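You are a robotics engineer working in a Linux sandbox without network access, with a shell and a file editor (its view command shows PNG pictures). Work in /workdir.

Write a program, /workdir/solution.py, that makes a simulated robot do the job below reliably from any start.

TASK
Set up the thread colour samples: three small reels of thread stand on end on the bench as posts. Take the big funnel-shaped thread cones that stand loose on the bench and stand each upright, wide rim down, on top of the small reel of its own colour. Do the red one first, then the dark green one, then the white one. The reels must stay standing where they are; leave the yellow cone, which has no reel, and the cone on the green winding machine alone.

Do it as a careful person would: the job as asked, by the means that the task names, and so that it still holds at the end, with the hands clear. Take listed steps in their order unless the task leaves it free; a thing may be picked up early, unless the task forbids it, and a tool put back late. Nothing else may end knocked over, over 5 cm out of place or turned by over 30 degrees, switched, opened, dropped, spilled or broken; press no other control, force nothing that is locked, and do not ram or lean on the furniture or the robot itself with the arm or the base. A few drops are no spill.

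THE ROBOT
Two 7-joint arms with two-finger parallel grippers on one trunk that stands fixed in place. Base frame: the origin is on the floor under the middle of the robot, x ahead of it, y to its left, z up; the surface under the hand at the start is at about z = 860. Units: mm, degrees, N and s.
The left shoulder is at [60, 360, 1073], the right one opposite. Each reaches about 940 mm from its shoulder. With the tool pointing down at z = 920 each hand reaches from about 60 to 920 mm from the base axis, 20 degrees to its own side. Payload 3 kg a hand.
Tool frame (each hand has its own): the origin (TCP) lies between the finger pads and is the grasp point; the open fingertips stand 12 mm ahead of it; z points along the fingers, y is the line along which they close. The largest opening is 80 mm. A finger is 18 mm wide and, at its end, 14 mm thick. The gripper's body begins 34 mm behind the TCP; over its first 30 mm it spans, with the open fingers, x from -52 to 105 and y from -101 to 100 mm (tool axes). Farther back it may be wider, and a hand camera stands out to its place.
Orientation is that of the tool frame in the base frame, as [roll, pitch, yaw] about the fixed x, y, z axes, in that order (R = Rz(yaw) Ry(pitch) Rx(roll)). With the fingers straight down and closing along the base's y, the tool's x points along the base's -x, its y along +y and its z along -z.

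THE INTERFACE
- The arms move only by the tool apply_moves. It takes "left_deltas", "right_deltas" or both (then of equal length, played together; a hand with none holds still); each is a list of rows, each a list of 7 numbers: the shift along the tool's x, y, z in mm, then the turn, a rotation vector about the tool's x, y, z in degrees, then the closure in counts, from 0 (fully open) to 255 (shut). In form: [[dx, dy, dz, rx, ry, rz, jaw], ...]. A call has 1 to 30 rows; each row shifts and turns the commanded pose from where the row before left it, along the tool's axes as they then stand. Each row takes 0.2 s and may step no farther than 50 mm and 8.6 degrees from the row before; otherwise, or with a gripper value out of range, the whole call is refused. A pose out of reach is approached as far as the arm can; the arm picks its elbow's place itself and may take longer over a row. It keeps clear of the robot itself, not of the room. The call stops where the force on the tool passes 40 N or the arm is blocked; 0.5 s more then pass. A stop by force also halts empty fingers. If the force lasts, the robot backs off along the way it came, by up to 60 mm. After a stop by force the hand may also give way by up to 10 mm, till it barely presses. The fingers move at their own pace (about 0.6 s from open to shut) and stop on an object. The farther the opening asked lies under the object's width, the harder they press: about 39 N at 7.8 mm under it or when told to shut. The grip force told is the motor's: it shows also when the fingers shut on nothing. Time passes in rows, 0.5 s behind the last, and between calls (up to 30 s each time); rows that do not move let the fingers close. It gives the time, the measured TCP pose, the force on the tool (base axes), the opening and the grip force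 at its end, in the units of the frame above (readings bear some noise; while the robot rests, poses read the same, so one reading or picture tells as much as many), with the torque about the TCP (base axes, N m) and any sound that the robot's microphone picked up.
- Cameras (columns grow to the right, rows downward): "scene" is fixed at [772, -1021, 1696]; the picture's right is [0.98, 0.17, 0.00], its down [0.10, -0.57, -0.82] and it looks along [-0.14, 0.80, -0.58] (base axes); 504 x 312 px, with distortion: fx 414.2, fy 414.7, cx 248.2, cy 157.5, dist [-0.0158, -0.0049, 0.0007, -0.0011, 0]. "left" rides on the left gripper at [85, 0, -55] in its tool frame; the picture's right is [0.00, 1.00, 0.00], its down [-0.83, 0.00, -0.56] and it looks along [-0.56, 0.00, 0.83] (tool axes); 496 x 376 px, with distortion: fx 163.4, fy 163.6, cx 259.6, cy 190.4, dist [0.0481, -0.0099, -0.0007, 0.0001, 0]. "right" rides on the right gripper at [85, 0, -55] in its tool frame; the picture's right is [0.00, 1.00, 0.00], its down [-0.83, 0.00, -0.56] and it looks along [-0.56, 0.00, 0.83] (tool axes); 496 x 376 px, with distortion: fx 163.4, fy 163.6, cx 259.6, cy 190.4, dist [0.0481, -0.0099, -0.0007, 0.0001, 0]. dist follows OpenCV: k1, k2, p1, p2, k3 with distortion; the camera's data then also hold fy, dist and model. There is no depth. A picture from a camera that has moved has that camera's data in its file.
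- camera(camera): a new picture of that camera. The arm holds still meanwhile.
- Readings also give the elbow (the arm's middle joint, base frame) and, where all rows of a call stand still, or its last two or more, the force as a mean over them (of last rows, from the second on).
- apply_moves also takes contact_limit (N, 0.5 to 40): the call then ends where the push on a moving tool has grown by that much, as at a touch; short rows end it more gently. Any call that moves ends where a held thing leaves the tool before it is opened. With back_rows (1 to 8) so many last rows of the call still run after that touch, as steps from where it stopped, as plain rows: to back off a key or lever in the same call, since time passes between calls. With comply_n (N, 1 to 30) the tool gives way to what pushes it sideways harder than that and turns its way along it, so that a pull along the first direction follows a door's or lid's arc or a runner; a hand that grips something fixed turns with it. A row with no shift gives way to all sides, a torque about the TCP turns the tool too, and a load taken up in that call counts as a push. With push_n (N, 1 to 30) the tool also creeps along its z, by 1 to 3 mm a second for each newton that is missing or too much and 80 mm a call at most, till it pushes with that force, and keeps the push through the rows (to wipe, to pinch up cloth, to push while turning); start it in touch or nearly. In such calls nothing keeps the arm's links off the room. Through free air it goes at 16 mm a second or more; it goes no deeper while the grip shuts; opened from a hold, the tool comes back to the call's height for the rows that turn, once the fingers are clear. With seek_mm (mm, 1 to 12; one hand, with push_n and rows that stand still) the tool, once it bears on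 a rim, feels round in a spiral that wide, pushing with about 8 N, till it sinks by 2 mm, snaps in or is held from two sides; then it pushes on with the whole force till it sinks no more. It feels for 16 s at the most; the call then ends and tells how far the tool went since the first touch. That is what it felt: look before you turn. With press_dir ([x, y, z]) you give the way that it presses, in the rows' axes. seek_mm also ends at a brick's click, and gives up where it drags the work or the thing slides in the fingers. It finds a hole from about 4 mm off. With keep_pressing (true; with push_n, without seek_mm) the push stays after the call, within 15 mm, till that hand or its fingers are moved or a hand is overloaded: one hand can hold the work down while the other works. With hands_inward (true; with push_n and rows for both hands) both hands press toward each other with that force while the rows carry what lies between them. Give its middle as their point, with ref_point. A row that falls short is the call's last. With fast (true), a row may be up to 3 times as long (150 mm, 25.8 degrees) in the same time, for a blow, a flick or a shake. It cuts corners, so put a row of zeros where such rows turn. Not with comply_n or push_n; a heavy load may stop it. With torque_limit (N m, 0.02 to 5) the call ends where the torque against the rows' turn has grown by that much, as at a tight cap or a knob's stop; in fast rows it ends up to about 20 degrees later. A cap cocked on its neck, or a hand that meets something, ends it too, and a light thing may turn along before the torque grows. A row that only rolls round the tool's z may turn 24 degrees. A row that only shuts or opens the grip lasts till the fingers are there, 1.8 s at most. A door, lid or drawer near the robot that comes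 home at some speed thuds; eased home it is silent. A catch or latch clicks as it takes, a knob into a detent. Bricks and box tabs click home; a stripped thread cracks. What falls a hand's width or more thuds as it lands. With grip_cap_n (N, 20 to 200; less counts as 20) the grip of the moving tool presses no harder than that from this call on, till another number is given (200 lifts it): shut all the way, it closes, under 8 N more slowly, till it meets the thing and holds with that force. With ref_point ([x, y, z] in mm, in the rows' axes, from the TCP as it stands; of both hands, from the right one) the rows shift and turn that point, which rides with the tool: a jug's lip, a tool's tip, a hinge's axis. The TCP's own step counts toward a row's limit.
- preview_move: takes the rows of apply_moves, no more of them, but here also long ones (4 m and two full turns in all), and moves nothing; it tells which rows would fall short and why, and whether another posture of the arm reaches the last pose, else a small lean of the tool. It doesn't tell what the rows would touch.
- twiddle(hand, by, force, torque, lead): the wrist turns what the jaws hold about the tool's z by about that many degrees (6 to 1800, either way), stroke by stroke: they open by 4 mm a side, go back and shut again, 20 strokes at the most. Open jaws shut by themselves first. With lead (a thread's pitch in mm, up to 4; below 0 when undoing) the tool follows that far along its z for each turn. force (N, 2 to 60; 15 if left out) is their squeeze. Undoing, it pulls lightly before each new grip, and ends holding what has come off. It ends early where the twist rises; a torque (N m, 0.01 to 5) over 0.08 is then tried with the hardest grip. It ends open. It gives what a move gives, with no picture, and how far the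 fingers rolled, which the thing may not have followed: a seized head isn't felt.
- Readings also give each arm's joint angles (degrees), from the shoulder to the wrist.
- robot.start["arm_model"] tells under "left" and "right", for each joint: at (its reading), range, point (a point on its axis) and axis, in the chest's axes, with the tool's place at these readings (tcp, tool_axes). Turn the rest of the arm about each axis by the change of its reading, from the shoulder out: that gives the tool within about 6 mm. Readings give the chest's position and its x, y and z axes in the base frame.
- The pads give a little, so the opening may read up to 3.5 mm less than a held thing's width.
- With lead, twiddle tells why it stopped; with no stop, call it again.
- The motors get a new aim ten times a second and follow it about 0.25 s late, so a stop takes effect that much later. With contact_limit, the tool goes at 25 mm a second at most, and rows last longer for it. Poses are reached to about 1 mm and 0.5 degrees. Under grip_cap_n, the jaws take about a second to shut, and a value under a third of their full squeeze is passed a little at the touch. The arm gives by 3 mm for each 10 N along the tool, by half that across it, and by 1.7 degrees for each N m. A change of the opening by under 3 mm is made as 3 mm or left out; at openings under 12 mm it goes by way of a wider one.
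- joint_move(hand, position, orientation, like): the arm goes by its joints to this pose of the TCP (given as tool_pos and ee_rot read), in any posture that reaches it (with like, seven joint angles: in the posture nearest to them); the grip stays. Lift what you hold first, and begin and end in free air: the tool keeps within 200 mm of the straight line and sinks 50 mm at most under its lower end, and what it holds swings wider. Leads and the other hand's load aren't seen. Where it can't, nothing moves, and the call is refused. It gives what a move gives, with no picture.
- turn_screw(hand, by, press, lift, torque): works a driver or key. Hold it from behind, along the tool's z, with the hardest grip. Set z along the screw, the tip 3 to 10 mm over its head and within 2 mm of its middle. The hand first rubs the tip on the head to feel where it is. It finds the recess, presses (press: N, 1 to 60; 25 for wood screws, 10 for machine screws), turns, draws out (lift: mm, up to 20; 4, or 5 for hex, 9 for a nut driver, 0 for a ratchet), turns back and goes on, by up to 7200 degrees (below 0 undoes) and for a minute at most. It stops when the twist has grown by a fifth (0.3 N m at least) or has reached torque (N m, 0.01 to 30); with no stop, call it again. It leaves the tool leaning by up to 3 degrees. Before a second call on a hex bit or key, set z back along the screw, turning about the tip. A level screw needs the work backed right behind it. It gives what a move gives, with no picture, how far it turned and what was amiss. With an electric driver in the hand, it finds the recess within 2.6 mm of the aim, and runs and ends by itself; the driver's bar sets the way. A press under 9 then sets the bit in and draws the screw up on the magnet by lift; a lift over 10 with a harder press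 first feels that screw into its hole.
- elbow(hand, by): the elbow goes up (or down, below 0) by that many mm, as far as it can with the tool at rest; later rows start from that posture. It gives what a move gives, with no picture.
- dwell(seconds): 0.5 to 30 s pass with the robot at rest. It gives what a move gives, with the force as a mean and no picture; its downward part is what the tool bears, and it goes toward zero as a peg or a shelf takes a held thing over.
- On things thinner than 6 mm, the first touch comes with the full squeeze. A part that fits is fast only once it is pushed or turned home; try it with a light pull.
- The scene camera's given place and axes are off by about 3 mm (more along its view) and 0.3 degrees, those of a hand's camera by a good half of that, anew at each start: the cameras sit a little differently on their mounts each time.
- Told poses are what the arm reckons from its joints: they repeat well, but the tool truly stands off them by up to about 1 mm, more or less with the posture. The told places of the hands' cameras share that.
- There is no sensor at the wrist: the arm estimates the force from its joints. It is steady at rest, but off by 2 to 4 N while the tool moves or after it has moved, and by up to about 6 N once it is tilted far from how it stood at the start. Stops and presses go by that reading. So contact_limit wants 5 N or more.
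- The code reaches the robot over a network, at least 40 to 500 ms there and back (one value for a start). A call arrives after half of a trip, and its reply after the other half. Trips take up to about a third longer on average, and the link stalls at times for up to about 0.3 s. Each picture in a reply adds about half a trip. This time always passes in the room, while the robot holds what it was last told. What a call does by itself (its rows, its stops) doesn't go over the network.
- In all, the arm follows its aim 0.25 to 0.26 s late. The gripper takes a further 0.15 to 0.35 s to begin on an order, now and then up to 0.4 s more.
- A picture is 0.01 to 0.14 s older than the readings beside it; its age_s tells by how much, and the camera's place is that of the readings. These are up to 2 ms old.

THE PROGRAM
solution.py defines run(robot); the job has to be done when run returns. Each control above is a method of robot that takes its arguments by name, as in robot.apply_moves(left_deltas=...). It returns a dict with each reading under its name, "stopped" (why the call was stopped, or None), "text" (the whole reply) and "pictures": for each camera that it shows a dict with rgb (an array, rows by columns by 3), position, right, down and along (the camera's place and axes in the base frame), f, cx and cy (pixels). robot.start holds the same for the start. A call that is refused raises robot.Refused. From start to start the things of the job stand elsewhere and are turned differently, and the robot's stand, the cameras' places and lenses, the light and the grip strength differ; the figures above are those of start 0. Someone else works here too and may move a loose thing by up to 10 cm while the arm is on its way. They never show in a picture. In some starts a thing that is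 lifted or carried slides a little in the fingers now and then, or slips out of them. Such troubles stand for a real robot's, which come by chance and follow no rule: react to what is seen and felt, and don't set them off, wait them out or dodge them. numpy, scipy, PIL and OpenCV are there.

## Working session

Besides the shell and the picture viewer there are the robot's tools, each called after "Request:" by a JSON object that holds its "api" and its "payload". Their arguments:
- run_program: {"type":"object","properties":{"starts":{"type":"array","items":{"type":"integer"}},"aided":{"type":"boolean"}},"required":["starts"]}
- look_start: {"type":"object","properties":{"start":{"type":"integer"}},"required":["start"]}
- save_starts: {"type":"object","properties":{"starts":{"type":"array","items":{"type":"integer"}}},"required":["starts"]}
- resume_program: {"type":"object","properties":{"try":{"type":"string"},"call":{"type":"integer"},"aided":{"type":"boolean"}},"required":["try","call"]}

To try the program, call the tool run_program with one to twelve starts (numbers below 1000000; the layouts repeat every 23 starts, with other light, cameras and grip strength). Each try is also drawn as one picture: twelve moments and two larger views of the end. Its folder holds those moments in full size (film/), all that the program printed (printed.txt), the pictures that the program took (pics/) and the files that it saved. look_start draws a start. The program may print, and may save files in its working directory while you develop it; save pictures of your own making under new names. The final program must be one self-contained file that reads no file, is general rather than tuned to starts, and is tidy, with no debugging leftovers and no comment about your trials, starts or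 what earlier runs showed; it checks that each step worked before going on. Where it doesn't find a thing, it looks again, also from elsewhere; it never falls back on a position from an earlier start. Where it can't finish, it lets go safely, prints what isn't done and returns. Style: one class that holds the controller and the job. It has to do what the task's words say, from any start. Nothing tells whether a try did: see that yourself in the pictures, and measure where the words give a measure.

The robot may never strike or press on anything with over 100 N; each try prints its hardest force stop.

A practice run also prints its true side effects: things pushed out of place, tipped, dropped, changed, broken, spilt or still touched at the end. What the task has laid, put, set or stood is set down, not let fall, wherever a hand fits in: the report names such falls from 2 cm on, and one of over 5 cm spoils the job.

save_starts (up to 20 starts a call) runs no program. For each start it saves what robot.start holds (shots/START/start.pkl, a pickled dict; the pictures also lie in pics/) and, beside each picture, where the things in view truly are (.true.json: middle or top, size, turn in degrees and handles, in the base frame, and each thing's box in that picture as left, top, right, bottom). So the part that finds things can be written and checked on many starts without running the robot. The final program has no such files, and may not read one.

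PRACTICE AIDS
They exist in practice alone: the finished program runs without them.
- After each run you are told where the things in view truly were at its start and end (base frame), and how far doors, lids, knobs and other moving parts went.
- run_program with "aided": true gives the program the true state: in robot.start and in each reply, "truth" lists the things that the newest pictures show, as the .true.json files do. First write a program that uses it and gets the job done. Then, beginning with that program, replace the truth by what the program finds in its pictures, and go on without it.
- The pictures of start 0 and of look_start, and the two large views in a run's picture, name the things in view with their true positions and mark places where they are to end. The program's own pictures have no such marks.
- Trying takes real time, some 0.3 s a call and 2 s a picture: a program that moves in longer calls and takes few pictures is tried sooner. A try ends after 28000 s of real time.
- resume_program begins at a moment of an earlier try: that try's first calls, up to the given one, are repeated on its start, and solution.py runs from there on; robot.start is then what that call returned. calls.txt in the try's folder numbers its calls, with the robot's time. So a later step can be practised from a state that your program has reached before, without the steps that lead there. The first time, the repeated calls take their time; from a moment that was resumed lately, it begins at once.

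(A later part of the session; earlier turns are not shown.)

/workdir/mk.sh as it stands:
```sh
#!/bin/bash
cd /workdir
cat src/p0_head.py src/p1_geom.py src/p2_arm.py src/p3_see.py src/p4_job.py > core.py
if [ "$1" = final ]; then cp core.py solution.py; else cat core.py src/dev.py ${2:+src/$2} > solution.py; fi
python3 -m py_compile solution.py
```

```bash
cd /workdir; cat src/p3_see.py
```

```text
# ------------------------------------------------------------------------------------ vision

def ramp(values, zero, one):
    return np.clip((values - zero) / (one - zero), 0, 1)


def pixel_rays(picture):
    """Unit rays through all pixels, in the camera's axes."""
    rows, columns = picture["rgb"].shape[:2]
    pixels = np.mgrid[:columns, :rows].T.reshape(-1, 1, 2).astype(np.float32)
    lens = np.array([[picture["f"], 0, picture["cx"]], [0, picture["fy"], picture["cy"]], [0, 0, 1]])
    flat = cv2.undistortPoints(pixels + 0.5, lens, np.array(picture["dist"], float))
    return unit(np.dstack([flat.reshape(rows, columns, 2), np.ones((rows, columns))]))


def colour_maps(rgb, on_bench):
    """How much each pixel looks like each thread and like wood, judged against the bench."""
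    red, green, blue = np.moveaxis(np.log(cv2.GaussianBlur(rgb, (0, 0), 0.7) + 6), 2, 0)
    features = np.dstack([red - green, blue - green, green])
    bench = features[on_bench][::5]
    warmth = bench[:, 0] - bench[:, 1]
    wooden = (warmth > 0.3) & (warmth < 0.85) & (bench[:, 2] > 3.8)
    reference = np.median(bench[wooden] if wooden.sum() > 100 else bench, axis=0)
    redness, blueness, light = np.moveaxis(features - reference, 2, 0)
    paleness = blueness - 0.2 * np.maximum(light, -1)
    neutral = ramp(np.abs(redness + 0.07), 0.3, 0.2) * ramp(light, -1.4, -1.0)
    return {
        "red": ramp(redness, 0.3, 0.6) * ramp(blueness, -0.25, -0.05),
        "green": ramp(-2 * redness - 0.5 * light, 0.5, 0.9) * ramp(blueness + 0.08 * light, 0.14, 0.04),
        "white": ramp(paleness, 0.06, 0.16) * ramp(paleness, 0.45, 0.35) * neutral,
        "yellow": ramp(paleness, -0.14, -0.28) * ramp(np.abs(redness - 0.14), 0.2, 0.12),
        "wood": ramp(np.abs(paleness), 0.14, 0.08) * neutral,
    }


def make_view(picture, rays, robot_balls, fixed):
    """A picture with its camera, its colour maps and the pixels that the robot itself covers."""
    origin = np.array(picture["position"], float)
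    axes = np.array([picture["right"], picture["down"], picture["along"]], float)
    rays = rays @ axes
    offsets, radii = robot_balls[:, :3] - origin, robot_balls[:, 3]
    outside = length(offsets) > radii + 5
    limits = np.sqrt(1 - (radii[outside] / length(offsets[outside])) ** 2)
    covered = (rays[::2, ::2] @ unit(offsets[outside]).T > limits).any(axis=2)
    covered = cv2.resize(covered.astype(np.uint8), rays.shape[1::-1]) > 0
    floor = origin + rays * ((BENCH - origin[2]) / np.minimum(rays[..., 2], -1e-3))[..., None]
    x, y = floor[..., 0], floor[..., 1]
    on_bench = (x > WORK_AREA[0][0]) & (x < WALL_X) & (np.abs(y) < 600) & ~covered
    if on_bench.sum() < 2000:
        return None
    rgb = picture["rgb"].astype(np.float32)
    return Record(origin=origin, axes=axes, rgb=rgb, maps=colour_maps(rgb, on_bench),
                  covered=covered, wall=x > WALL_X, light=cv2.blur(rgb, (3, 3)).max(axis=2) + 6,
                  dist=picture["dist"],
                  focal=np.array([picture["f"], picture["fy"]]),
                  centre=np.array([picture["cx"], picture["cy"]]) - 0.5,
                  mount_error=(3.5, 0.006) if fixed else (1.8, 0.0035))


def project(view, points):
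    x, y, depth = np.moveaxis((points - view.origin) @ view.axes.T, -1, 0)
    x, y = x / np.maximum(depth, 5), y / np.maximum(depth, 5)
    k1, k2, p1, p2, k3 = view.dist
    square = np.minimum(x * x + y * y, 4.5)
    gain = 1 + square * (k1 + square * (k2 + square * k3)) + 2 * np.clip(p1 * y + p2 * x, -0.1, 0.1)
    bent = np.stack([x * gain + p2 * square, y * gain + p1 * square], -1)
    return np.clip(bent * view.focal + view.centre, -4000, 4000)


def sample(image, pixels, outside=0):
    """An image's values at a table (rows, columns, 2) of pixel places."""
    return cv2.remap(image, pixels.astype(np.float32), None, cv2.INTER_LINEAR, borderValue=outside)


def bench_cells():
    return np.mgrid[AREA_X[0]:AREA_X[1]:CELL, AREA_Y[0]:AREA_Y[1]:CELL, BENCH:BENCH + 1].T[0]


def map_bench(views, things):
    """For each cell of the bench, how far it is from the edge and from the large things on it."""
    cells = bench_cells()
    wood = [sample(view.maps["wood"] * ~view.covered, project(view, cells)) > 0.6 for view in views]
    known = [length((cells - middle(body))[..., :2]) < 40 for body in things]
    taken = cv2.morphologyEx(1 - np.any(wood + known, axis=0).astype(np.uint8), cv2.MORPH_CLOSE, np.ones((5, 5)))
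    taken = cv2.morphologyEx(taken, cv2.MORPH_OPEN, np.ones((9, 9)))
    return np.maximum(0, CELL * (cv2.distanceTransform(1 - taken, cv2.DIST_L2, 5) - 1))


def outlines(view, body, shift=0, whole=True):
    """The convex outlines of a thing's parts, the farthest first.

    Of a thing that reaches behind the camera there are rough ones, or none if `whole` is asked.
    """
    angles = np.linspace(0, 2 * np.pi, 24, endpoint=False)
    circle = np.column_stack([np.cos(angles), np.sin(angles)]) @ tipping(UP, body.axis).T[:2]
    eye_height = (view.origin - body.base) @ body.axis
    parts = []
    for index, rings in enumerate(SHAPES[body.kind]):
        points = np.vstack([body.base + height * body.axis + radius * circle for height, radius in rings])
        ahead = (points - view.origin) @ view.axes[2] > 15
        if whole and not ahead.all():
            return []
        if not ahead.any():
            continue
        pixels = (project(view, points) + shift).astype(np.float32)
        hull = cv2.convexHull(pixels, returnPoints=False)[:, 0]
        parts.append(Record(points=points[hull], pixels=pixels[hull],
                            coloured=index == 1 or (body.kind, body.colour) == ("cone", "white"),
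                            gap=max(rings[0][0] - eye_height, eye_height - rings[-1][0])))
    return sorted(parts, key=lambda part: -part.gap)


def paint(view, parts):
    """Label picture: 0 beside the thing, 1 on its plain parts, 2 on those of its colour."""
    labels = np.zeros(view.covered.shape, np.uint8)
    for part in parts:
        corners = np.round(part.pixels * 16).astype(np.int32)
        cv2.fillConvexPoly(labels, corners, 1 + part.coloured, shift=4)
    return labels


def masks(view, colour, others):
    """Pixels that say nothing about a thing of this colour, and those that other things cover."""
    blind = view.covered | view.wall if colour == "white" else view.covered.copy()
    screens = []
    for other in others:
        shape = cv2.dilate(paint(view, outlines(view, other, whole=False)), np.ones((5, 5))) > 0
        if other.colour == colour or (colour, other.kind) == ("white", "cone"):
            blind |= shape
        else:
            screens.append((length(middle(other) - view.origin), shape))
    return blind, screens


def blind_pixels(view, mask, body):
    blind, screens = mask
    distance = length(middle(body) - view.origin)
    return np.logical_or.reduce([blind] + [shape for near, shape in screens if near < distance])


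def contains(part, pixels):
    sides = np.roll(part.pixels, -1, 0) - part.pixels
    offsets = pixels[:, None] - part.pixels
    return (sides[:, 0] * offsets[..., 1] - sides[:, 1] * offsets[..., 0] > 0).all(axis=1)


def colour_border(parts):
    """Points on the visible border of a thing's colour, with normals that lead out of the colour."""
    points, normals = [], []
    for index, part in enumerate(parts):
        sides = np.roll(part.pixels, -1, 0) - part.pixels
        run = np.r_[0, np.cumsum(length(sides))]
        marks = np.linspace(0, run[-1], int(np.clip(run[-1] / 2, 12, 80)), endpoint=False)
        side = np.clip(np.searchsorted(run, marks, "right") - 1, 0, len(sides) - 1)
        share = ((marks - run[side]) / np.maximum(length(sides[side]), 1e-6))[:, None]
        pixels = part.pixels[side] + share * sides[side]
        behind = np.zeros(len(marks), bool)
        for farther in parts[:index]:
            behind[contains(farther, pixels)] = farther.coloured
        keep = behind != part.coloured
        for nearer in parts[index + 1:]:
            keep &= ~contains(nearer, pixels)
        spots = part.points[side] * (1 - share) + np.roll(part.points, -1, 0)[side] * share
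        points.append(spots[keep])
        normals.append(unit(sides[side][keep, ::-1] * [1, -1]) * (1 if part.coloured else -1))
    return np.vstack(points), np.vstack(normals)


def find_edges(view, colour, blind, pixels, normals, span):
    """How far along each normal the colour ends, within `span` pixels, and how clearly."""
    steps = np.arange(-span - 3, span + 4)
    line = pixels[:, None] + steps[:, None] * normals[:, None]
    values, unknown = sample(view.maps[colour], line), sample(blind.astype(np.float32), line, 1)
    fall = cv2.filter2D(values, -1, np.array([[1, 1, 1, 0, -1, -1, -1]]) / 3)
    fall[cv2.blur(unknown, (5, 1)) > 0.01] = 0
    best = 3 + np.argmax((fall * (1 - 0.4 * np.abs(steps) / span))[:, 3:-3], axis=1)
    fine = np.linspace(-2.5, 2.5, 11)
    shades = sample(view.rgb, pixels[:, None] + (steps[best, None] + fine)[..., None] * normals[:, None])
    contrast = shades[:, :1] - shades[:, -1:]
    share = ((shades - shades[:, -1:]) * contrast).sum(2) / ((contrast ** 2).sum(2) + 1)
    offsets = steps[best] - 2.75 + 0.5 * np.clip(share, 0, 1).sum(axis=1)
    return offsets, ramp(fall[np.arange(len(best)), best], 0.25, 0.6)


def fit(body, views, view_masks, freedoms, pivot):
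    """Move a thing till its outline meets the pictures' edges; return it, rated, with its spread.

    Each freedom is a twist (shift, turn about `pivot`) of the size by which the guess may be off.
    Each picture may also slide as a whole by as much as its camera's mounting may be off, and its
    colours may bleed over their borders.
    """
    freedoms = np.array(freedoms, float)
    count = len(freedoms)
    blinds = [blind_pixels(view, mask, body) for view, mask in zip(views, view_masks)]
    distances = [length(middle(body) - view.origin) for view in views]
    plays = [[view.focal[0] * np.hypot(view.mount_error[0] / distance, view.mount_error[1])] * 2 + [BLEED]
             for view, distance in zip(views, distances)]
    state = np.zeros(count + 3 * len(views))
    seed, flaws = body, np.zeros((len(views), 3))
    for tolerance in (12, 8, 5, 3, 3):
        matrix, pull = np.eye(len(state)), -state
        for index, view in enumerate(views):
            parts = outlines(view, body)
            points, normals = colour_border(parts) if parts else ((), ())
            if len(points) < 6:
                continue
            span = int(np.clip(tolerance * view.focal[0] / distances[index] + 2, 3, 22))
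            pixels = project(view, points)
            expected = pixels + flaws[index, :2] + flaws[index, 2] * normals
            offsets, trust = find_edges(view, body.colour, blinds[index], expected, normals, span)
            motions = freedoms[:, None, :3] + np.cross(freedoms[:, None, 3:], points - pivot)
            slopes = np.zeros((len(points), len(state)))
            slopes[:, :count] = 100 * ((project(view, points + motions / 100) - pixels) * normals).sum(2).T
            slopes[:, count + 3 * index:][:, :3] = plays[index] * np.insert(normals, 2, 1, axis=1)
            weights = 0.5 * trust / (1 + (2.5 * offsets / span) ** 2) ** 2
            matrix += slopes.T @ (weights[:, None] * slopes)
            pull = pull + slopes.T @ (weights * offsets)
        state = state + np.linalg.solve(matrix, pull)
        twist = state[:count] @ freedoms
        rotation = turn(twist[3:])
        body = moved(seed, pivot + rotation @ (seed.base - pivot) + twist[:3], rotation @ seed.axis)
        flaws = state[count:].reshape(-1, 3) * plays
    body.spread = freedoms[:, :3].T @ np.linalg.inv(matrix)[:count, :count] @ freedoms[:, :3]
    body.rating, body.support = rate(body, views, blinds, flaws[:, :2])
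    body.rating -= 0.1 * max(0, length(state[count:].reshape(-1, 3)).max() - 3)
    return body


def fuse(known, seen):
    """Weigh a new sighting against what was known, unless it shows that the thing has moved."""
    prior = known.spread + 0.5 * np.eye(3)
    change = middle(seen) - middle(known)
    weight = np.linalg.inv(prior + seen.spread)
    if change @ weight @ change > 25:
        return seen
    gain = prior @ weight
    body = moved(known, known.base, unit(known.axis + (seen.axis - known.axis) * gain.diagonal()[:2].mean()))
    body.base += middle(known) - middle(body) + gain @ change
    body.spread = prior - gain @ prior
    return body


def rate(body, views, blinds, slides):
    """How well the colour fills the thing's outline and stops there, and in how many full views.

    Deep shadow shows no colour and counts half; what is much darker than the thing is no part of it.
    """
    scores, weights = [0.0], [1e-6]
    for view, blind, slide in zip(views, blinds, slides):
        parts = outlines(view, body, slide)
        labels = paint(view, parts)
        inside = (labels == 2).astype(np.uint8)
        core = (cv2.erode(inside, np.ones((3, 3))) > 0) & ~blind
        ring = (cv2.dilate(inside, np.ones((9, 9))) > cv2.dilate(inside, np.ones((3, 3)))) & ~blind
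        if core.sum() < 12 or ring.sum() < 25:
            continue
        whole = max(cv2.contourArea(part.pixels) for part in parts)
        values = view.maps[body.colour]
        alike = ramp(view.light[ring] / np.median(view.light[core]), 0.55, 0.75)
        scores.append(np.maximum(values[core], (view.light[core] < 28) / 2).mean() - (values[ring] * alike).mean())
        flange = (cv2.erode((labels == 1).astype(np.uint8), np.ones((5, 5))) > 0) & ~blind
        if body.kind == "reel" and flange.sum() > 8:
            scores[-1] -= 0.4 * (1 - view.maps["wood"][flange].mean())
        weights.append(min(1, 1.5 * ((inside > 0) & ~blind).sum() / whole) * min(1, core.sum() / 120))
    return np.average(scores, weights=weights), sum(weights)


def rough_scores(kind, colour, bases, axes, views, view_masks):
    """A quick score for many poses: the colour on the near side, less that just beside it."""
    heights = np.array([15, 40, 65, 90] if kind == "cone" else [10, 22, 34])
    radii = thread_radius(kind, heights)[:, None]
    spine = bases[:, None] + heights[:, None] * axes[:, None]
    total = np.zeros(len(bases))
    for view, (blind, _) in zip(views, view_masks):
        values = view.maps[colour] * ~blind
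        across = unit(np.cross(axes, view.origin - bases))[:, None]
        toward = np.cross(across, axes[:, None])
        outward = toward * np.sign(((view.origin - bases) * axes).sum(axis=1))[:, None, None]
        inner = [spine + radii * (a * across + t * toward) for a, t in ((-0.7, 0.7), (0, 1), (0.7, 0.7))]
        outer = [spine + (radii + 8) * across, spine - (radii + 8) * across,
                 (bases - 8 * axes)[:, None] + (radii[0] + 8) * outward]
        inner, outer = project(view, np.hstack(inner)), project(view, np.hstack(outer))
        light = sample(view.light, inner).mean(axis=1, keepdims=True) + 1
        beside = sample(values, outer) * ramp(sample(view.light, outer) / light, 0.55, 0.75)
        total += sample(values, inner).mean(axis=1) - 0.7 * (beside.mean(axis=1) + beside.max(axis=1) / 2)
    return total


def refit(body, views, view_masks):
    """Fit a thing at rest: one that stands may slide, one that lies also turn, any other also tip."""
    angle = np.degrees(np.arccos(min(1, body.axis[2])))
    freedoms = [(20, 0, 0, 0, 0, 0), (0, 20, 0, 0, 0, 0)]
    if abs(angle - LYING[1]) < 0.1:
        freedoms += [(0, 0, 0, 0, 0, 0.3)]
    elif angle > 0.1:
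        freedoms += [(0, 0, 8, 0, 0, 0)] + [(0, 0, 0, *axis) for axis in 0.25 * tipping(UP, body.axis).T[:2]]
    return fit(body, views, view_masks, freedoms, middle(body))


def search(kind, colour, views, view_masks, rest, count=10):
    """The best fit of a thing that rests so anywhere on the bench; None if there is none."""
    step = 10 if kind == "cone" else 5
    headings = np.arange(0, 360, 360 if rest == STANDING else 15)
    spots = np.mgrid[AREA_X[0]:AREA_X[1]:step, AREA_Y[0]:AREA_Y[1]:step].reshape(2, -1).T
    spots = np.column_stack([spots, np.full(len(spots), BENCH + (45 if rest in PROPPED else 26))])
    hits = sum(sample(view.maps[colour] * ~blind, project(view, spots[:, None]))[:, 0]
               for view, (blind, _) in zip(views, view_masks))
    spots = spots[np.argsort(-hits)[:min(6000 if rest == STANDING else 1200, (hits > 0.3).sum())]]
    if not len(spots):
        return None
    bases, axes = resting(np.repeat(spots, len(headings), axis=0), np.tile(headings, len(spots)), rest)
    scores = rough_scores(kind, colour, bases, axes, views, view_masks)
    fits = []
    while len(fits) < count and scores.max() > 0.2:
        best = scores.argmax()
        fits.append(refit(thing(kind, colour, bases[best], axes[best]), views, view_masks))
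        scores[length(bases - bases[best]) < 4 * step] = 0
    best = max(fits, key=merit, default=None)
    return best and better(best, refit(best, views, view_masks))


def merit(body):
    """A fit's rating, lowered where little of the thing was seen."""
    return body.rating * body.support / (body.support + 0.3) if body else -1


def better(first, second, margin=0):
    return second if merit(second) > merit(first) + margin else first
```

```bash
cd /workdir; sed -n 1,350p src/p4_job.py
```

```text
# --------------------------------------------------------------------------------------- job

class ThreadSamples:
    """Keeps track of the things, drives the arms and does the job.

    A step that fails raises RuntimeError; the job then frees its hands, looks again and goes on.
    """

    KEYS = ([("cone", colour) for colour in ("red", "green", "yellow", "white")]
            + [("reel", colour) for colour in ORDER])

    def __init__(self, robot):
        self.robot = robot
        self.failures = (RuntimeError, robot.Refused)
        self.readings = robot.start
        self.arms = {hand: load_arm(robot.start, hand) for hand in SIDE}
        self.rays = {name: pixel_rays(picture) for name, picture in robot.start["pictures"].items()}
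        self.random = np.random.default_rng(0)
        self.jaws = dict.fromkeys(SIDE, OPEN)
        self.unclosed = OPEN  # the closure with which the fingers last went round a cone
        self.things = {}  # where each (kind, colour) was last seen at rest
        self.missing = set(self.KEYS)
        self.seated = set()  # colours whose cone was set down well on its reel
        self.hemmed = None  # the colour of a cone for which room is being made
        self.tries = dict.fromkeys(ORDER, 20)
        self.carrier = None  # the hand that holds a cone
        self.grasped = self.load = None  # that cone in the tool's axes, as taken and as last seen
        self.shunned = np.zeros((len(SIDE), len(GRASPS)))  # added costs of grasps that failed
        self.room = np.zeros(bench_cells().shape[:2], np.float32)  # the map of the bench

    # ------------------------------------------------------------------------------ readings

    def pose(self, hand):
        frame = Rotation.from_euler("xyz", self.readings[f"{hand}_ee_rot"], degrees=True)
        return np.array(self.readings[f"{hand}_tool_pos"]), frame.as_matrix()

    def angles(self, hand):
        return np.array([self.readings[f"{hand}_joint angles"]], float)

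    def opening(self, hand):
        return self.readings[f"{hand}_gripper_width"]

    def balls(self, hand):
        return robot_balls(self.arms[hand], self.angles(hand), hand_balls(self.opening(hand)))[0]

    def in_tool(self, hand, cone):
        """A cone in the tool's axes, with the opening at which it is held so."""
        place, frame = self.pose(hand)
        load = moved(cone, (cone.base - place) @ frame, cone.axis @ frame)
        load.opening = self.opening(hand)
        return load

    def slid(self, load):
        """How far the held cone has slid since then: the fingers close along its taper."""
        return grip_height(self.opening(self.carrier)) - grip_height(load.opening)

    def carried(self, load=None):
        """The held cone in the base frame."""
        load = load or self.load
        place, frame = self.pose(self.carrier)
        return moved(load, place + frame @ (load.base - self.slid(load) * load.axis), frame @ load.axis)

    def others(self, key):
        return [body for other, body in self.things.items() if other != key]

    @staticmethod
    def other_hand(hand):
        return "right" if hand == "left" else "left"

    # -------------------------------------------------------------------------------- moving

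    def play(self, hand, rows, **limits):
        """Run rows till they end or the arm is stopped; tell why it was."""
        for first in range(0, len(rows), 30):
            self.readings = self.robot.apply_moves(**{f"{hand}_deltas": rows[first:first + 30]}, **limits)
            stopped = self.readings["stopped"]
            if hand == self.carrier and (self.opening(hand) < 12 or "left the tool" in str(stopped)):
                self.missing.add(("cone", self.load.colour))
                self.carrier = None
                raise RuntimeError("the cone slipped out of the fingers")
            if stopped:
                return stopped
        return None

    def move(self, hand, places, frames, pace, **limits):
        """Pass through poses in straight legs, with a halt at each sharp bend."""
        (place, frame), rows, course = self.pose(hand), [], None
        for goal, goal_frame in zip(places, frames):
            shift, change = goal - place, turn_between(frame, goal_frame)
            count = int(np.ceil(max(length(shift) / pace, np.degrees(length(change)) / min(8, pace / 3))))
            if count and rows and unit(shift) @ course < 0.85:
                rows.append([0] * 6 + [self.jaws[hand]])
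            for step in range(count):
                axes = turn(change * step / count) @ frame
                rows.append((np.r_[shift @ axes, np.degrees(change @ axes)] / count).tolist() + [self.jaws[hand]])
            place, frame, course = goal, goal_frame, unit(shift) if count else course
        return self.play(hand, rows, **limits)

    def slide(self, hand, place, frame=None, pace=15, **limits):
        """One straight move; tell why it was stopped, if it was."""
        return self.move(hand, [place], [self.pose(hand)[1] if frame is None else frame], pace, **limits)

    def rise(self, hand, height=None):
        """Go straight up, by default till the open hand is clear of the cones."""
        place, frame = self.pose(hand)
        if self.slide(hand, place + (height or headroom(place, frame)) * UP, pace=12):
            raise RuntimeError("the hand was stopped on its way up")

    def set_jaws(self, hand, closure):
        self.jaws[hand] = closure
        self.play(hand, [[0] * 6 + [closure]])

    def travel(self, hand, place, frame):
        """Go to a pose by a path that clears everything.

        The hold on a cone is checked before the cone leaves the bench's level and before it comes
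        over its goal; False if it slid.
        """
        places, frames = self.route(hand, place, frame)
        load, checks = None, []
        if hand == self.carrier:
            load = self.in_tool(hand, self.carried())
            feet = places + frames @ load.base
            low, beside = feet[:, 2] < BENCH + CARRY + 10, length((feet - feet[-1])[:, :2]) > 55
            checks = sorted(np.flatnonzero(flags).max(initial=-1) + 1 for flags in (low, low | beside))
        for part in filter(len, np.split(np.arange(len(places)), checks)):
            stopped = self.move(hand, places[part], frames[part], pace=25 if load else 40)
            if stopped or length(self.pose(hand)[0] - places[part[-1]]) > 12:
                raise RuntimeError(f"the {hand} hand did not arrive: {stopped or 'out of reach'}")
            if load and self.slid(load) > 5:
                return False
        return True

    def station(self, hand, pose):
        """Go to a pose that is given for the left hand, and there undo any twist of the shoulder."""
        (x, y, z), heading, tilt = pose
        place, frame = np.array([x, SIDE[hand] * y, z], float), tool_frame(SIDE[hand] * heading, tilt)
        if length(self.pose(hand)[0] - place) > 15:
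            self.travel(hand, place, frame)
        easy = postures(self.arms[hand], place[None], frame[None])[0]
        if abs(self.angles(hand)[0, 2] - easy[2]) > 35:
            self.readings = self.robot.joint_move(hand=hand, position=place.tolist(), like=easy.tolist(),
                                                  orientation=self.readings[f"{hand}_ee_rot"])

    def stand_back(self, pose):
        """Take the empty hands to a station, first the one that is farther across."""
        for hand in sorted(SIDE, key=lambda hand: SIDE[hand] * self.pose(hand)[0][1]):
            try:
                if hand != self.carrier:
                    self.station(hand, pose)
            except self.failures as error:
                print(f"The hand stays where it is: {error}.")

    # ------------------------------------------------------------------------------ planning

    def route(self, hand, goal, goal_frame, count=160):
        """The poses at the bends of a path that is bred from random ones, the cheapest varied."""
        start, frame = self.pose(hand)
        rotvec = turn_between(frame, goal_frame)
        paths = self.random_paths(hand, goal, length(rotvec), count)
        for spread in (40, 20, 10, 60, 30, 60, 30, 0):
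            costs, clear = self.path_costs(hand, paths, unit(rotvec))
            order = np.lexsort((costs, ~clear))
            best = paths[order[0]]
            if clear.any() and (spread == 60 or hand != self.carrier and costs[order[0]] < 2000):
                break
            lowest = paths[..., 2].min()
            paths = np.tile(paths[order[:10]], (count // 10, 1, 1))
            centres, widths = self.random.uniform((0.5, 0.5), (6.5, 2.5), (count - 10, 2)).T[..., None]
            shifts = self.random.normal(0, spread, (count - 10, 1, 4)) * (self.random.random((count - 10, 1, 4)) < 0.6)
            paths[10:, 1:-1] += (np.abs(np.arange(1, 7) - centres) < widths)[..., None] * shifts
            paths[..., 2] = np.maximum(paths[..., 2], lowest)
        if not clear.any():
            raise RuntimeError(f"no clear path for the {hand} hand")
        bends = best[1:][length(np.diff(best, axis=0)) > 0.1]
        return bends[:, :3], turn(np.outer(bends[:, 3] / LEVER, unit(rotvec))) @ frame

    def random_paths(self, hand, goal, angle, count):
        """Paths to a level, across by two bends and to the goal, as rows of x, y, z and turn."""
        chance, (start, frame) = self.random, self.pose(hand)
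        ends = np.tile([start, goal], (count, 1, 1))
        if hand == self.carrier:
            low = BENCH + CARRY + (start - self.carried().base) @ self.carried().axis
            levels = low + chance.uniform(-200, 200, (count, 1)).clip(0)
        else:
            levels = np.maximum(chance.uniform(1000, 1220, (count, 1)), ends[..., 2])
        lifts = (levels - ends[..., 2])[..., None]
        asides = unit(chance.normal(0, 1, (count, 2, 3)) * [1, 1, 0]) * chance.uniform(65, 90, (count, 2, 1))
        corners = ends + asides * (lifts < -30)
        homeward = unit((self.arms[hand].points[0] - ends) * [1, 1, 0]) * (lifts > 30)
        tops = corners + lifts * (UP + chance.choice([0, 0, 0.5, 1], (count, 2, 1)) * homeward)
        bends = np.array([[0.7, 0.3], [0.3, 0.7]]) @ tops
        bends[..., :2] += chance.normal(0, 1, (count, 2, 2)) * chance.choice([0, 30, 60, 120], (count, 1, 1))
        angles = np.where((angle > 1.2) & (np.arange(count) % 3 == 0), angle - 2 * np.pi, angle)
        places = np.concatenate([ends[:, :1], corners[:, :1], tops[:, :1], bends,
                                 tops[:, 1:], corners[:, 1:], ends[:, 1:]], 1)
        return np.dstack([places, LEVER * np.outer(angles, [0, 0, 0, 0.3, 0.7, 1, 1, 1])])

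    def path_costs(self, hand, paths, axis, steps=36):
        """What each path costs in length, strain, crowding and risk, and whether it is clear."""
        arm, frame, tool = self.arms[hand], self.pose(hand)[1], hand_balls(self.opening(hand))
        things, idle = list(self.things.values()), self.balls(self.other_hand(hand))
        if hand == self.carrier:
            load = cone_balls(self.in_tool(hand, self.carried()))
            tool = np.vstack([load, tool])
            if ("reel", self.load.colour) in self.things:
                reel = self.things["reel", self.load.colour]
                things.append(moved(reel, reel.base + MOST_SLIDE * UP))
        idle = idle[idle[:, 3] > 18]
        angles = np.repeat(self.angles(hand), len(paths), axis=0)
        first_gap = clearance(robot_balls(arm, angles[:1], tool), things, self.room, idle)[0]
        first_leeway = leeway(arm, angles[:1])[0]
        legs = np.diff(paths, axis=1)
        spans = length(legs) + 1e-6
        stride = spans.sum(axis=1) / steps
        tolls = []
        for step in range(1, steps + 1):
            shares = np.clip(1 + (step * stride[:, None] - spans.cumsum(axis=1)) / spans, 0, 1)
            poses = paths[:, 0] + (shares[..., None] * legs).sum(axis=1)
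            places, frames = poses[:, :3], turn(np.outer(poses[:, 3] / LEVER, axis)) @ frame
            angles = follow(arm, angles, places, frames, 3)
            balls = robot_balls(arm, angles, tool)
            gone, ahead = step * stride, (steps - step) * stride
            least_gap = np.minimum(first_gap - 1 + 0.15 * gone, 1 + 0.15 * ahead).clip(max=6)
            least_leeway = (first_leeway - 1 + 0.1 * gone).clip(max=0)
            tolls.append(1 + crowding(clearance(balls, things, self.room, idle), least_gap)
                         + 0.3 * strain(arm, angles, places, frames, least_leeway)
                         + (self.drop_risk(balls[:, :len(load)]) if hand == self.carrier else 0))
        return np.minimum(tolls, 200).sum(axis=0) * stride, np.isfinite(tolls).all(axis=0)

    def drop_risk(self, load):
        """The harm of a fall from here: the cone may topple onto things, out of reach or off the bench.

        A reel that bears a cone is the most easily knocked over.
        """
        height, centres = height_over_bench(load), load[:, -2, :2]
        room = room_at(self.room, centres[:, None])[:, 0]
        near = sum(ramp(length(centres - middle(body)[:2]), *((190, 90) if raised(body) else (140, 55)))
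                   * (1 + raised(body)) for body in self.things.values())
        reach = np.min([length(centres - arm.points[0, :2]) for arm in self.arms.values()], axis=0)
        fall = ramp(height, CARRY + 2, CARRY + 25) + height / 150
        return fall * (5 + 4 * near + 5 * ramp(room, 130, 40) + 8 * ramp(reach, 790, 900)) + 8 * ramp(room, 50, 20)

    def pose_costs(self, hand, places, frames, key, opening=WIDEST):
        """How crowded and awkward it is to open the hand in each pose and to rise from it."""
        arm = self.arms[hand]
        angles = postures(arm, places, frames)
        free = clearance(robot_balls(arm, angles, hand_balls(opening)), self.others(key), self.room)
        above = places + np.outer(headroom(places, frames), UP)
        return crowding(free) + np.maximum(strain(arm, angles, places, frames),
                                           strain(arm, follow(arm, angles, above, frames, 5), above, frames))

    def swings(self, hand, cone):
        """Headings that a hand may take round a cone's axis, with what they cost."""
        if upright(cone):
            return heading_of(cone.base - self.arms[hand].points[0]) + HEADINGS, (HEADINGS / 90) ** 2
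        return heading_of(cone.axis) + HEADINGS[:9], np.abs(HEADINGS[:9] / 8) ** 1.5

    def grasp_costs(self, cone, count):
        """For each hand and each of the first grasps, the least cost on this cone and its heading."""
        costs, headings = np.full((2, *self.shunned.shape), np.inf)
        grasps = GRASPS[:count]
        for side, hand in enumerate(SIDE):
            swings, tolls = self.swings(hand, cone)
            places, frames = grasp_pose(cone, grasps[:, None], swings)
            table = self.pose_costs(hand, places.reshape(-1, 3), frames.reshape(-1, 3, 3), ("cone", cone.colour),
                                    least_opening(cone, grasps).repeat(len(swings))).reshape(count, -1) + tolls
            costs[side, :count] = table.min(axis=1) + ((grasps[:, 0] - 20) / 35) ** 2 + (grasps[:, 2] / 6) ** 2
            headings[side, :count] = swings[table.argmin(axis=1)]
        return costs, headings

    def seat(self, colour):
        """The cone as it is to stand: on its reel, a little away from a very close neighbour."""
        foot = self.things["reel", colour].base + REEL_HEIGHT * UP
        for body in self.things.values():
            if body.colour != colour and raised(body):
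                away = (foot - body.base) * [1, 1, 0]
                foot = foot + unit(away) * np.clip(79 - length(away), 0, 3)
        return thing("cone", colour, foot)

    def free_spots(self, cone, count):
        """Places on the bare bench, among the things but clear of them, the handiest first."""
        spots = bench_cells()[self.room > 55]
        spots = spots[((spots[:, :2] >= WORK_AREA[0]) & (spots[:, :2] <= WORK_AREA[1])).all(axis=1)]
        feet = np.column_stack([spots + 20 * UP, np.full(len(spots), 33)])
        room = np.min([gaps(feet, body) - ELBOW_ROOM * (cone.colour != body.colour == self.hemmed)
                       for body in self.others(("cone", cone.colour))], axis=0)
        worth = np.where(room > 25, 2 * np.minimum(room, 90) - length(spots - middle(cone)), -np.inf)
        chosen = []
        while len(chosen) < count and np.isfinite(worth).any():
            chosen.append(spots[worth.argmax()])
            worth[length(spots - chosen[-1]) < 45] = -np.inf
        return chosen

    def plan(self, cone, due):
        """A hand, a grasp and its heading, and any stop on the bench; None if no grasp is clear.

        A cone that is due goes to its seat, by way of a stop if it needs a new grasp. Any other
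        only goes to a stop.
        """
        overhead = filter(raised, self.others(("cone", cone.colour)))
        if not upright(cone) and any(gaps(cone_balls(cone), body).min() < 0 for body in overhead):
            return None
        count = PLAIN_GRASPS if upright(cone) else len(GRASPS)
        picks, headings = self.grasp_costs(cone, count)
        picks += self.shunned
        known = self.grasp_costs(self.seat(cone.colour), count)[0] if due else np.zeros(picks.shape)
        onward, stops = known + (0 if due else np.inf), np.full(picks.shape, None)
        spots = self.free_spots(cone, 20)
        standing = [moved(cone, spot) for spot in spots]
        lying = [moved(cone, *resting(spot, heading_of(cone.axis) + veer, LYING))
                 for spot in spots[:8] for veer in (0, -50, 50)]
        for options, bearable in ((standing, 10), ([] if upright(cone) else lying, 30)):
            if (picks + onward).min() < bearable or np.isinf(picks.min()):
                break
            for stop in options:
                there, _ = self.grasp_costs(stop, count)
                by_way = there + (there + known).min() + 5 + length(stop.base - cone.base) / 200
                stops[by_way < onward] = stop
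                onward = np.minimum(onward, by_way)
            known = onward
        if np.isinf((picks + onward).min()):
            return None
        best = np.unravel_index((picks + onward).argmin(), picks.shape)
        return Record(cone=cone, hand=list(SIDE)[best[0]], index=best, heading=headings[best], stop=stops[best])

    def choose_step(self, colour):
        """The plan for a cone or, where it lacks room, one that takes another cone out of its way."""
        cone = self.things["cone", colour]
        step = self.plan(cone, due=colour == self.left_over()[0])
        if step:
            return step
        self.hemmed = colour

        def distance(other):
            places = [cone] if self.is_done(other) else [cone, self.seat(colour)]
            return min(gaps(cone_balls(place), self.things["cone", other]).min() for place in places)

        for other in sorted((other for other in ORDER if other != colour and ("cone", other) in self.things),
                            key=distance):
            step = distance(other) < ELBOW_ROOM and self.plan(self.things["cone", other], due=False)
            if step:
                return step
        raise RuntimeError(f"no clear grasp takes the {colour} cone where it belongs")

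    def release_pose(self, goal):
        """The best tool pose in which the held cone rests as `goal` does; None if there is none."""
        hand, cone = self.carrier, self.carried()
```

```bash
cd /workdir; sed -n 350,680p src/p4_job.py
```

```text
        hand, cone = self.carrier, self.carried()
        load, frame = self.in_tool(hand, cone), self.pose(hand)[1]
        righted = tipping(cone.axis, UP) @ frame
        rolled = np.sign(load.axis[0]) if abs(load.axis[0]) > 0.5 else -1
        heading = heading_of(np.cross(righted[:, 1], UP) * -rolled)
        swings, costs = self.swings(hand, goal)
        frames = tipping(UP, goal.axis) @ turn(np.outer(np.radians(swings - heading), UP)) @ righted
        places = goal.base - frames @ load.base
        costs = costs + self.pose_costs(hand, places, frames, ("cone", cone.colour))
        costs += length(turn_between(frame, frames))
        best = costs.argmin()
        return (places[best], frames[best]) if np.isfinite(costs[best]) else None

    # ------------------------------------------------------------------------------- looking

    def take_views(self, cameras):
        balls = np.vstack([self.balls(hand) for hand in SIDE])
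        balls[:, 3] += np.where(balls[:, 3] > 30, 8, 1)
        views = []
        for name in cameras:
            picture = self.robot.camera(camera=name)["pictures"][name]
            views.append(make_view(picture, self.rays[name], balls, name not in SIDE))
        return [view for view in views if view]

    def update(self, cameras):
        """Bring all things up to date from new pictures."""
        views = self.take_views(cameras)
        if not views:
            return
        if self.carrier:
            self.find_load(views)
        for key in sorted(self.KEYS, key=lambda key: key in self.missing):
            if not (self.carrier and key == ("cone", self.load.colour)):
                self.find(key, views)
        if not self.room.any():
            self.room = map_bench(views, self.things.values())

    def look(self, *cameras):
        """Look, with all cameras if a thing seems gone; False if one is seen in a new place."""
        things, missing = dict(self.things), set(self.missing)
        self.update(cameras)
        if self.missing - missing and cameras != CAMERAS:
            self.update(CAMERAS)
        return all(key in things and length(body.base - things[key].base) < 10
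                   for key, body in self.things.items())

    def find(self, key, views):
        """Check one thing against the views, and search for it unless it is plainly in its place."""
        kind, colour = key
        others = [body for other, body in self.things.items() if other != key and other not in self.missing]
        others += [self.carried()] if self.carrier else []
        view_masks = [masks(view, colour, others) for view in views]
        doubtful = False
        if key in self.things:
            seen = refit(self.things[key], views, view_masks)
            if seen.support < 0.5:
                if key not in self.missing:
                    return
            elif seen.rating > 0.75:
                self.things[key] = fuse(self.things[key], seen)
                self.missing.discard(key)
                return
            elif seen.rating < 0.42:
                self.missing.add(key)
            else:
                doubtful = key not in self.missing
        best = search(kind, colour, views, view_masks, STANDING)
        if kind == "cone" and ("reel", colour) in self.things:
            best = better(best, refit(self.seat(colour), views, view_masks))
        if kind == "cone" and merit(best) < 0.85:
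            best = better(best, search(kind, colour, views, view_masks, LYING))
        if kind == "cone" and merit(best) < 0.8 and len(views) > 1:
            fits = [search(kind, colour, views, view_masks, rest, 4) for rest in PROPPED]
            best = better(best, max(fits, key=merit), 0.1)
        if best and best.rating > (0.87 if doubtful else 0.76) and best.support > 0.9:
            self.things[key] = best
            self.missing.discard(key)

    def find_load(self, views):
        """Measure how the cone sits between the fingers; one that was taken lying may have swung."""
        cone = self.carried(self.grasped)
        place, frame = self.pose(self.carrier)
        closing, still, play = frame[:, 1], np.zeros(3), self.grasped.play
        across = np.cross(closing, cone.axis)
        freedoms = [np.r_[(1 + 15 * play) * across, still], np.r_[0.5 * closing, still],
                    np.r_[2 * cone.axis, still], np.r_[still, play * closing], np.r_[still, 0.01 * across]]
        view_masks = [masks(view, cone.colour, self.others(("cone", cone.colour))) for view in views]

        def attempt(swing):
            rotation = turn(np.radians(swing) * closing)
            seed = moved(cone, place + rotation @ (cone.base - place), rotation @ cone.axis)
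            seen = fit(seed, views, view_masks, freedoms, place)
            return seen if height_over_bench(cone_balls(seen)) > -8 else None

        best = attempt(0)
        if play > 0.1 and not (best and best.rating > 0.85):
            for swing in (-60, -45, -32, -20, -10, 10, 20, 32, 45, 60):
                best = better(best, attempt(swing), 0.05)
        if best and best.rating > 0.6 and best.support > 0.1:
            self.load = self.in_tool(self.carrier, best)

    def survey(self, colours, lookouts=(None, *LOOKOUTS)):
        """Look from one place after another, till the things of these colours are all found."""
        def wanted():
            return sorted(f"{colour} {kind}" for kind, colour in self.missing if colour in colours)

        for lookout in lookouts:
            if not wanted():
                return
            if lookout:
                self.stand_back(lookout)
            self.look(*CAMERAS)
        if wanted():
            raise RuntimeError("cannot find the " + " and the ".join(wanted()))

    # -------------------------------------------------------------------------------- the job

    def off_seat(self, colour):
        """How far the cone is seen to stand from the middle of its reel's top."""
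        if ("cone", colour) in self.missing or not {("cone", colour), ("reel", colour)} <= set(self.things):
            return np.inf
        return length(self.things["cone", colour].base - self.things["reel", colour].base - REEL_HEIGHT * UP)

    def is_done(self, colour):
        return colour in self.seated and self.off_seat(colour) < 13

    def reach_for(self, step):
        """Bring the open fingers round the cone; False if it is gone or anything has moved."""
        hand, key, grasp = step.hand, ("cone", step.cone.colour), GRASPS[step.index[1]]

        def grip():
            cone = self.things[key]
            veer = 0 if upright(cone) else heading_of(cone.axis) - heading_of(step.cone.axis)
            return grasp_pose(cone, grasp, step.heading + veer)

        def way_left():
            return length(self.pose(hand)[0] - grip()[0])

        self.station(self.other_hand(hand), PARK)
        place, frame = grip()
        self.travel(hand, place + headroom(place, frame) * UP, frame)
        if not self.look(hand) or key in self.missing:
            return False
        place, frame = grip()
        self.fit_jaws(hand, place, frame, key, least_opening(step.cone, grasp))
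        stopped = (self.slide(hand, place + 45 * UP, frame)
                   or self.slide(hand, place, frame, pace=5, contact_limit=8))
        if (stopped and way_left() > 8) or not self.look(hand) or key in self.missing:
            self.rise(hand)
            self.look(*CAMERAS)
            return False
        if stopped:
            self.rise(hand, 2)
        elif way_left() > 2:
            self.slide(hand, *grip())
        return True

    def fit_jaws(self, hand, place, frame, key, least):
        """Open the fingers so that in this pose they share the room between the cone and its neighbours."""
        arm = self.arms[hand]
        balls = robot_balls(arm, postures(arm, place[None], frame[None]), hand_balls(least))
        opening = np.clip(least + clearance(balls, self.others(key), self.room)[0] - 5, least, WIDEST)
        self.unclosed = round(SHUT * (1 - opening / WIDEST))
        if self.jaws[hand] != self.unclosed:
            self.set_jaws(hand, self.unclosed)

    def pick_up(self, step):
        """Shut the fingers on the cone and lift it."""
        hand, colour = step.hand, step.cone.colour
        self.seated -= set(ORDER[ORDER.index(colour):])
        self.set_jaws(hand, SHUT)
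        if abs(grip_height(self.opening(hand)) - GRASPS[step.index[1], 1]) > 21:
            raise RuntimeError("the fingers did not close on the cone as expected")
        cone = self.things.pop(("cone", colour))
        load = self.in_tool(hand, cone)
        load.base[1], load.axis = 0, unit(load.axis * [1, 0, 1])
        load.play = 0.02 if upright(cone) else 0.2
        self.carrier, self.grasped, self.load = hand, load, load
        self.rise(hand, CARRY if upright(cone) else 2 * CARRY)
        if not upright(cone):
            self.look(hand, "scene")

    def touch_down(self, hand, depth):
        """Lower the hand till it is stopped twice at one height; False if it sinks by `depth`."""
        floor, last = self.pose(hand)[0] - depth * UP, np.inf
        for _ in range(6):
            if not self.slide(hand, floor, pace=1.5, contact_limit=5):
                break
            height = self.pose(hand)[0][2]
            if last - height < 1.5:
                return True
            last = height
        return False

    def let_go(self):
        """Open the fingers round the cone where it rests, rise clear of it and look at it."""
        hand, cone = self.carrier, self.carried()
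        if upright(cone):
            cone = moved(cone, [*cone.base[:2], BENCH + REEL_HEIGHT * raised(cone)])
        else:
            cone = moved(cone, *resting(middle(cone), heading_of(cone.axis), LYING))
        self.things["cone", cone.colour] = cone
        self.carrier = None
        self.set_jaws(hand, OPEN)
        self.rise(hand)
        self.look(hand)

    def lower(self):
        """Set the held cone down just where it is."""
        self.touch_down(self.carrier, self.carried().base[2] - BENCH + 15)
        self.let_go()

    def set_down(self, stop=None):
        """Stand the held cone on its reel, or make it rest on the bench as `stop` does."""
        hand, colour, hover = self.carrier, self.load.colour, CARRY if stop else HOVER

        def goal():
            return stop or self.seat(colour)

        def in_line(offset, angle):
            cone = self.carried()
            return ((stop or ("reel", colour) not in self.missing) and length((cone.base - goal().base)[:2]) < offset
                    and cone.axis @ goal().axis > np.cos(np.radians(angle)))

        for _ in range(5):
            cone = self.carried()
            if self.slid(self.grasped) > MOST_SLIDE and upright(cone) and not raised(cone):
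                self.lower()
                raise RuntimeError("the cone slid too far in the fingers")
            self.survey([] if stop else [colour])
            pose = self.release_pose(goal())
            if pose is None:
                raise RuntimeError("the cone cannot be set down there with this grasp")
            if not (self.travel(hand, pose[0] + hover * UP, pose[1])
                    and self.look(hand, "scene") and in_line(12, 8)):
                continue
            cone, (place, frame) = self.carried(), self.pose(hand)
            righting = tipping(cone.axis, goal().axis)
            self.slide(hand, goal().base + 10 * UP + righting @ (place - cone.base), righting @ frame, pace=6)
            if self.touch_down(hand, 24) and self.look(hand) and in_line(7, 7):
                if abs(self.carried().base[2] - goal().base[2]) < 12:
                    self.let_go()
                    if self.off_seat(colour) < 8:
                        self.seated.add(colour)
                    return
            self.rise(hand, max(5, goal().base[2] + hover - self.carried().base[2]))
            self.look(hand)
        raise RuntimeError("the cone did not come to rest in its place")

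    def put_back(self):
        """Put the held cone on a free spot of the bench, standing if the grasp allows."""
        cone = self.carried()
        spots = self.free_spots(cone, 20)
        stops = [moved(cone, spot) for spot in spots]
        stops += [moved(cone, *resting(spot, heading, LYING)) for spot in spots[:8] for heading in range(0, 360, 60)]
        stop = next(filter(self.release_pose, stops), None)
        if stop:
            self.set_down(stop)

    def free_hands(self):
        """After a failed step: put a held cone down, open the hands and lift them."""
        for way in (self.put_back, self.lower):
            try:
                if self.carrier:
                    way()
            except self.failures as error:
                print(f"While putting the cone down: {error}.")
        if self.carrier:
            self.missing.add(("cone", self.load.colour))
            self.carrier = None
        for hand in SIDE:
            if self.jaws[hand] == SHUT:
                self.set_jaws(hand, self.unclosed)
                place, frame = self.pose(hand)
                height = min(headroom(place, frame), BENCH + REEL_HEIGHT + CONE_HEIGHT + 30 - place[2])
                self.slide(hand, place + max(0, height) * UP, pace=12)

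    def work_on(self, colour):
        """Take a cone one stage nearer to its seat; after a failure, free the hands and look."""
        step = None
        self.tries[colour] -= 1
        try:
            self.survey([colour])
            if self.is_done(colour):
                return
            step = self.choose_step(colour)
            self.shunned[step.index] += 4
            if self.reach_for(step):
                self.pick_up(step)
                self.set_down(step.stop)
                self.shunned[:] = 0
                self.hemmed = None if step.cone.colour == self.hemmed else self.hemmed
        except self.failures as error:
            print(f"The {colour} cone: {error}.")
            self.free_hands()
            if not step:
                self.tries[colour] -= 5
                self.stand_back(LOOKOUTS[self.tries[colour] % len(LOOKOUTS)])
            self.look(*CAMERAS)

    def left_over(self):
        return [colour for colour in ORDER if not self.is_done(colour)]

    def next_colour(self):
        """The colour to work on now; None if all is done or no try is left."""
        queue = [self.hemmed, *self.left_over()[:1]]
        return next((colour for colour in queue if colour and self.tries[colour] > 0), None)

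    def run(self):
        try:
            self.survey((*ORDER, "yellow"), LOOKOUTS)
        except RuntimeError as error:
            print(f"At the outset: {error}.")
        while self.next_colour():
            self.work_on(self.next_colour())
            if not self.next_colour():
                self.stand_back(LOOKOUTS[0])
                self.look(*CAMERAS)
        if self.left_over():
            print("Not done: " + ", ".join(f"the {colour} cone" for colour in self.left_over()) + ".")
        else:
            print("All three cones stand on their reels.")


def run(robot):
    ThreadSamples(robot).run()
```

```bash
cd /workdir; cp -r src v/src_v5; ./mk.sh final; wc -l solution.py; grep -n -i -E "open\(|pickle|trace|debug|truth|start [0-9]|TODO" solution.py; python3 -m pyflakes solution.py 2>&1 | head; tail -5 solution.py
```

```text
1313 solution.py
python3.13: No module named pyflakes
            print("All three cones stand on their reels.")


def run(robot):
    ThreadSamples(robot).run()
```

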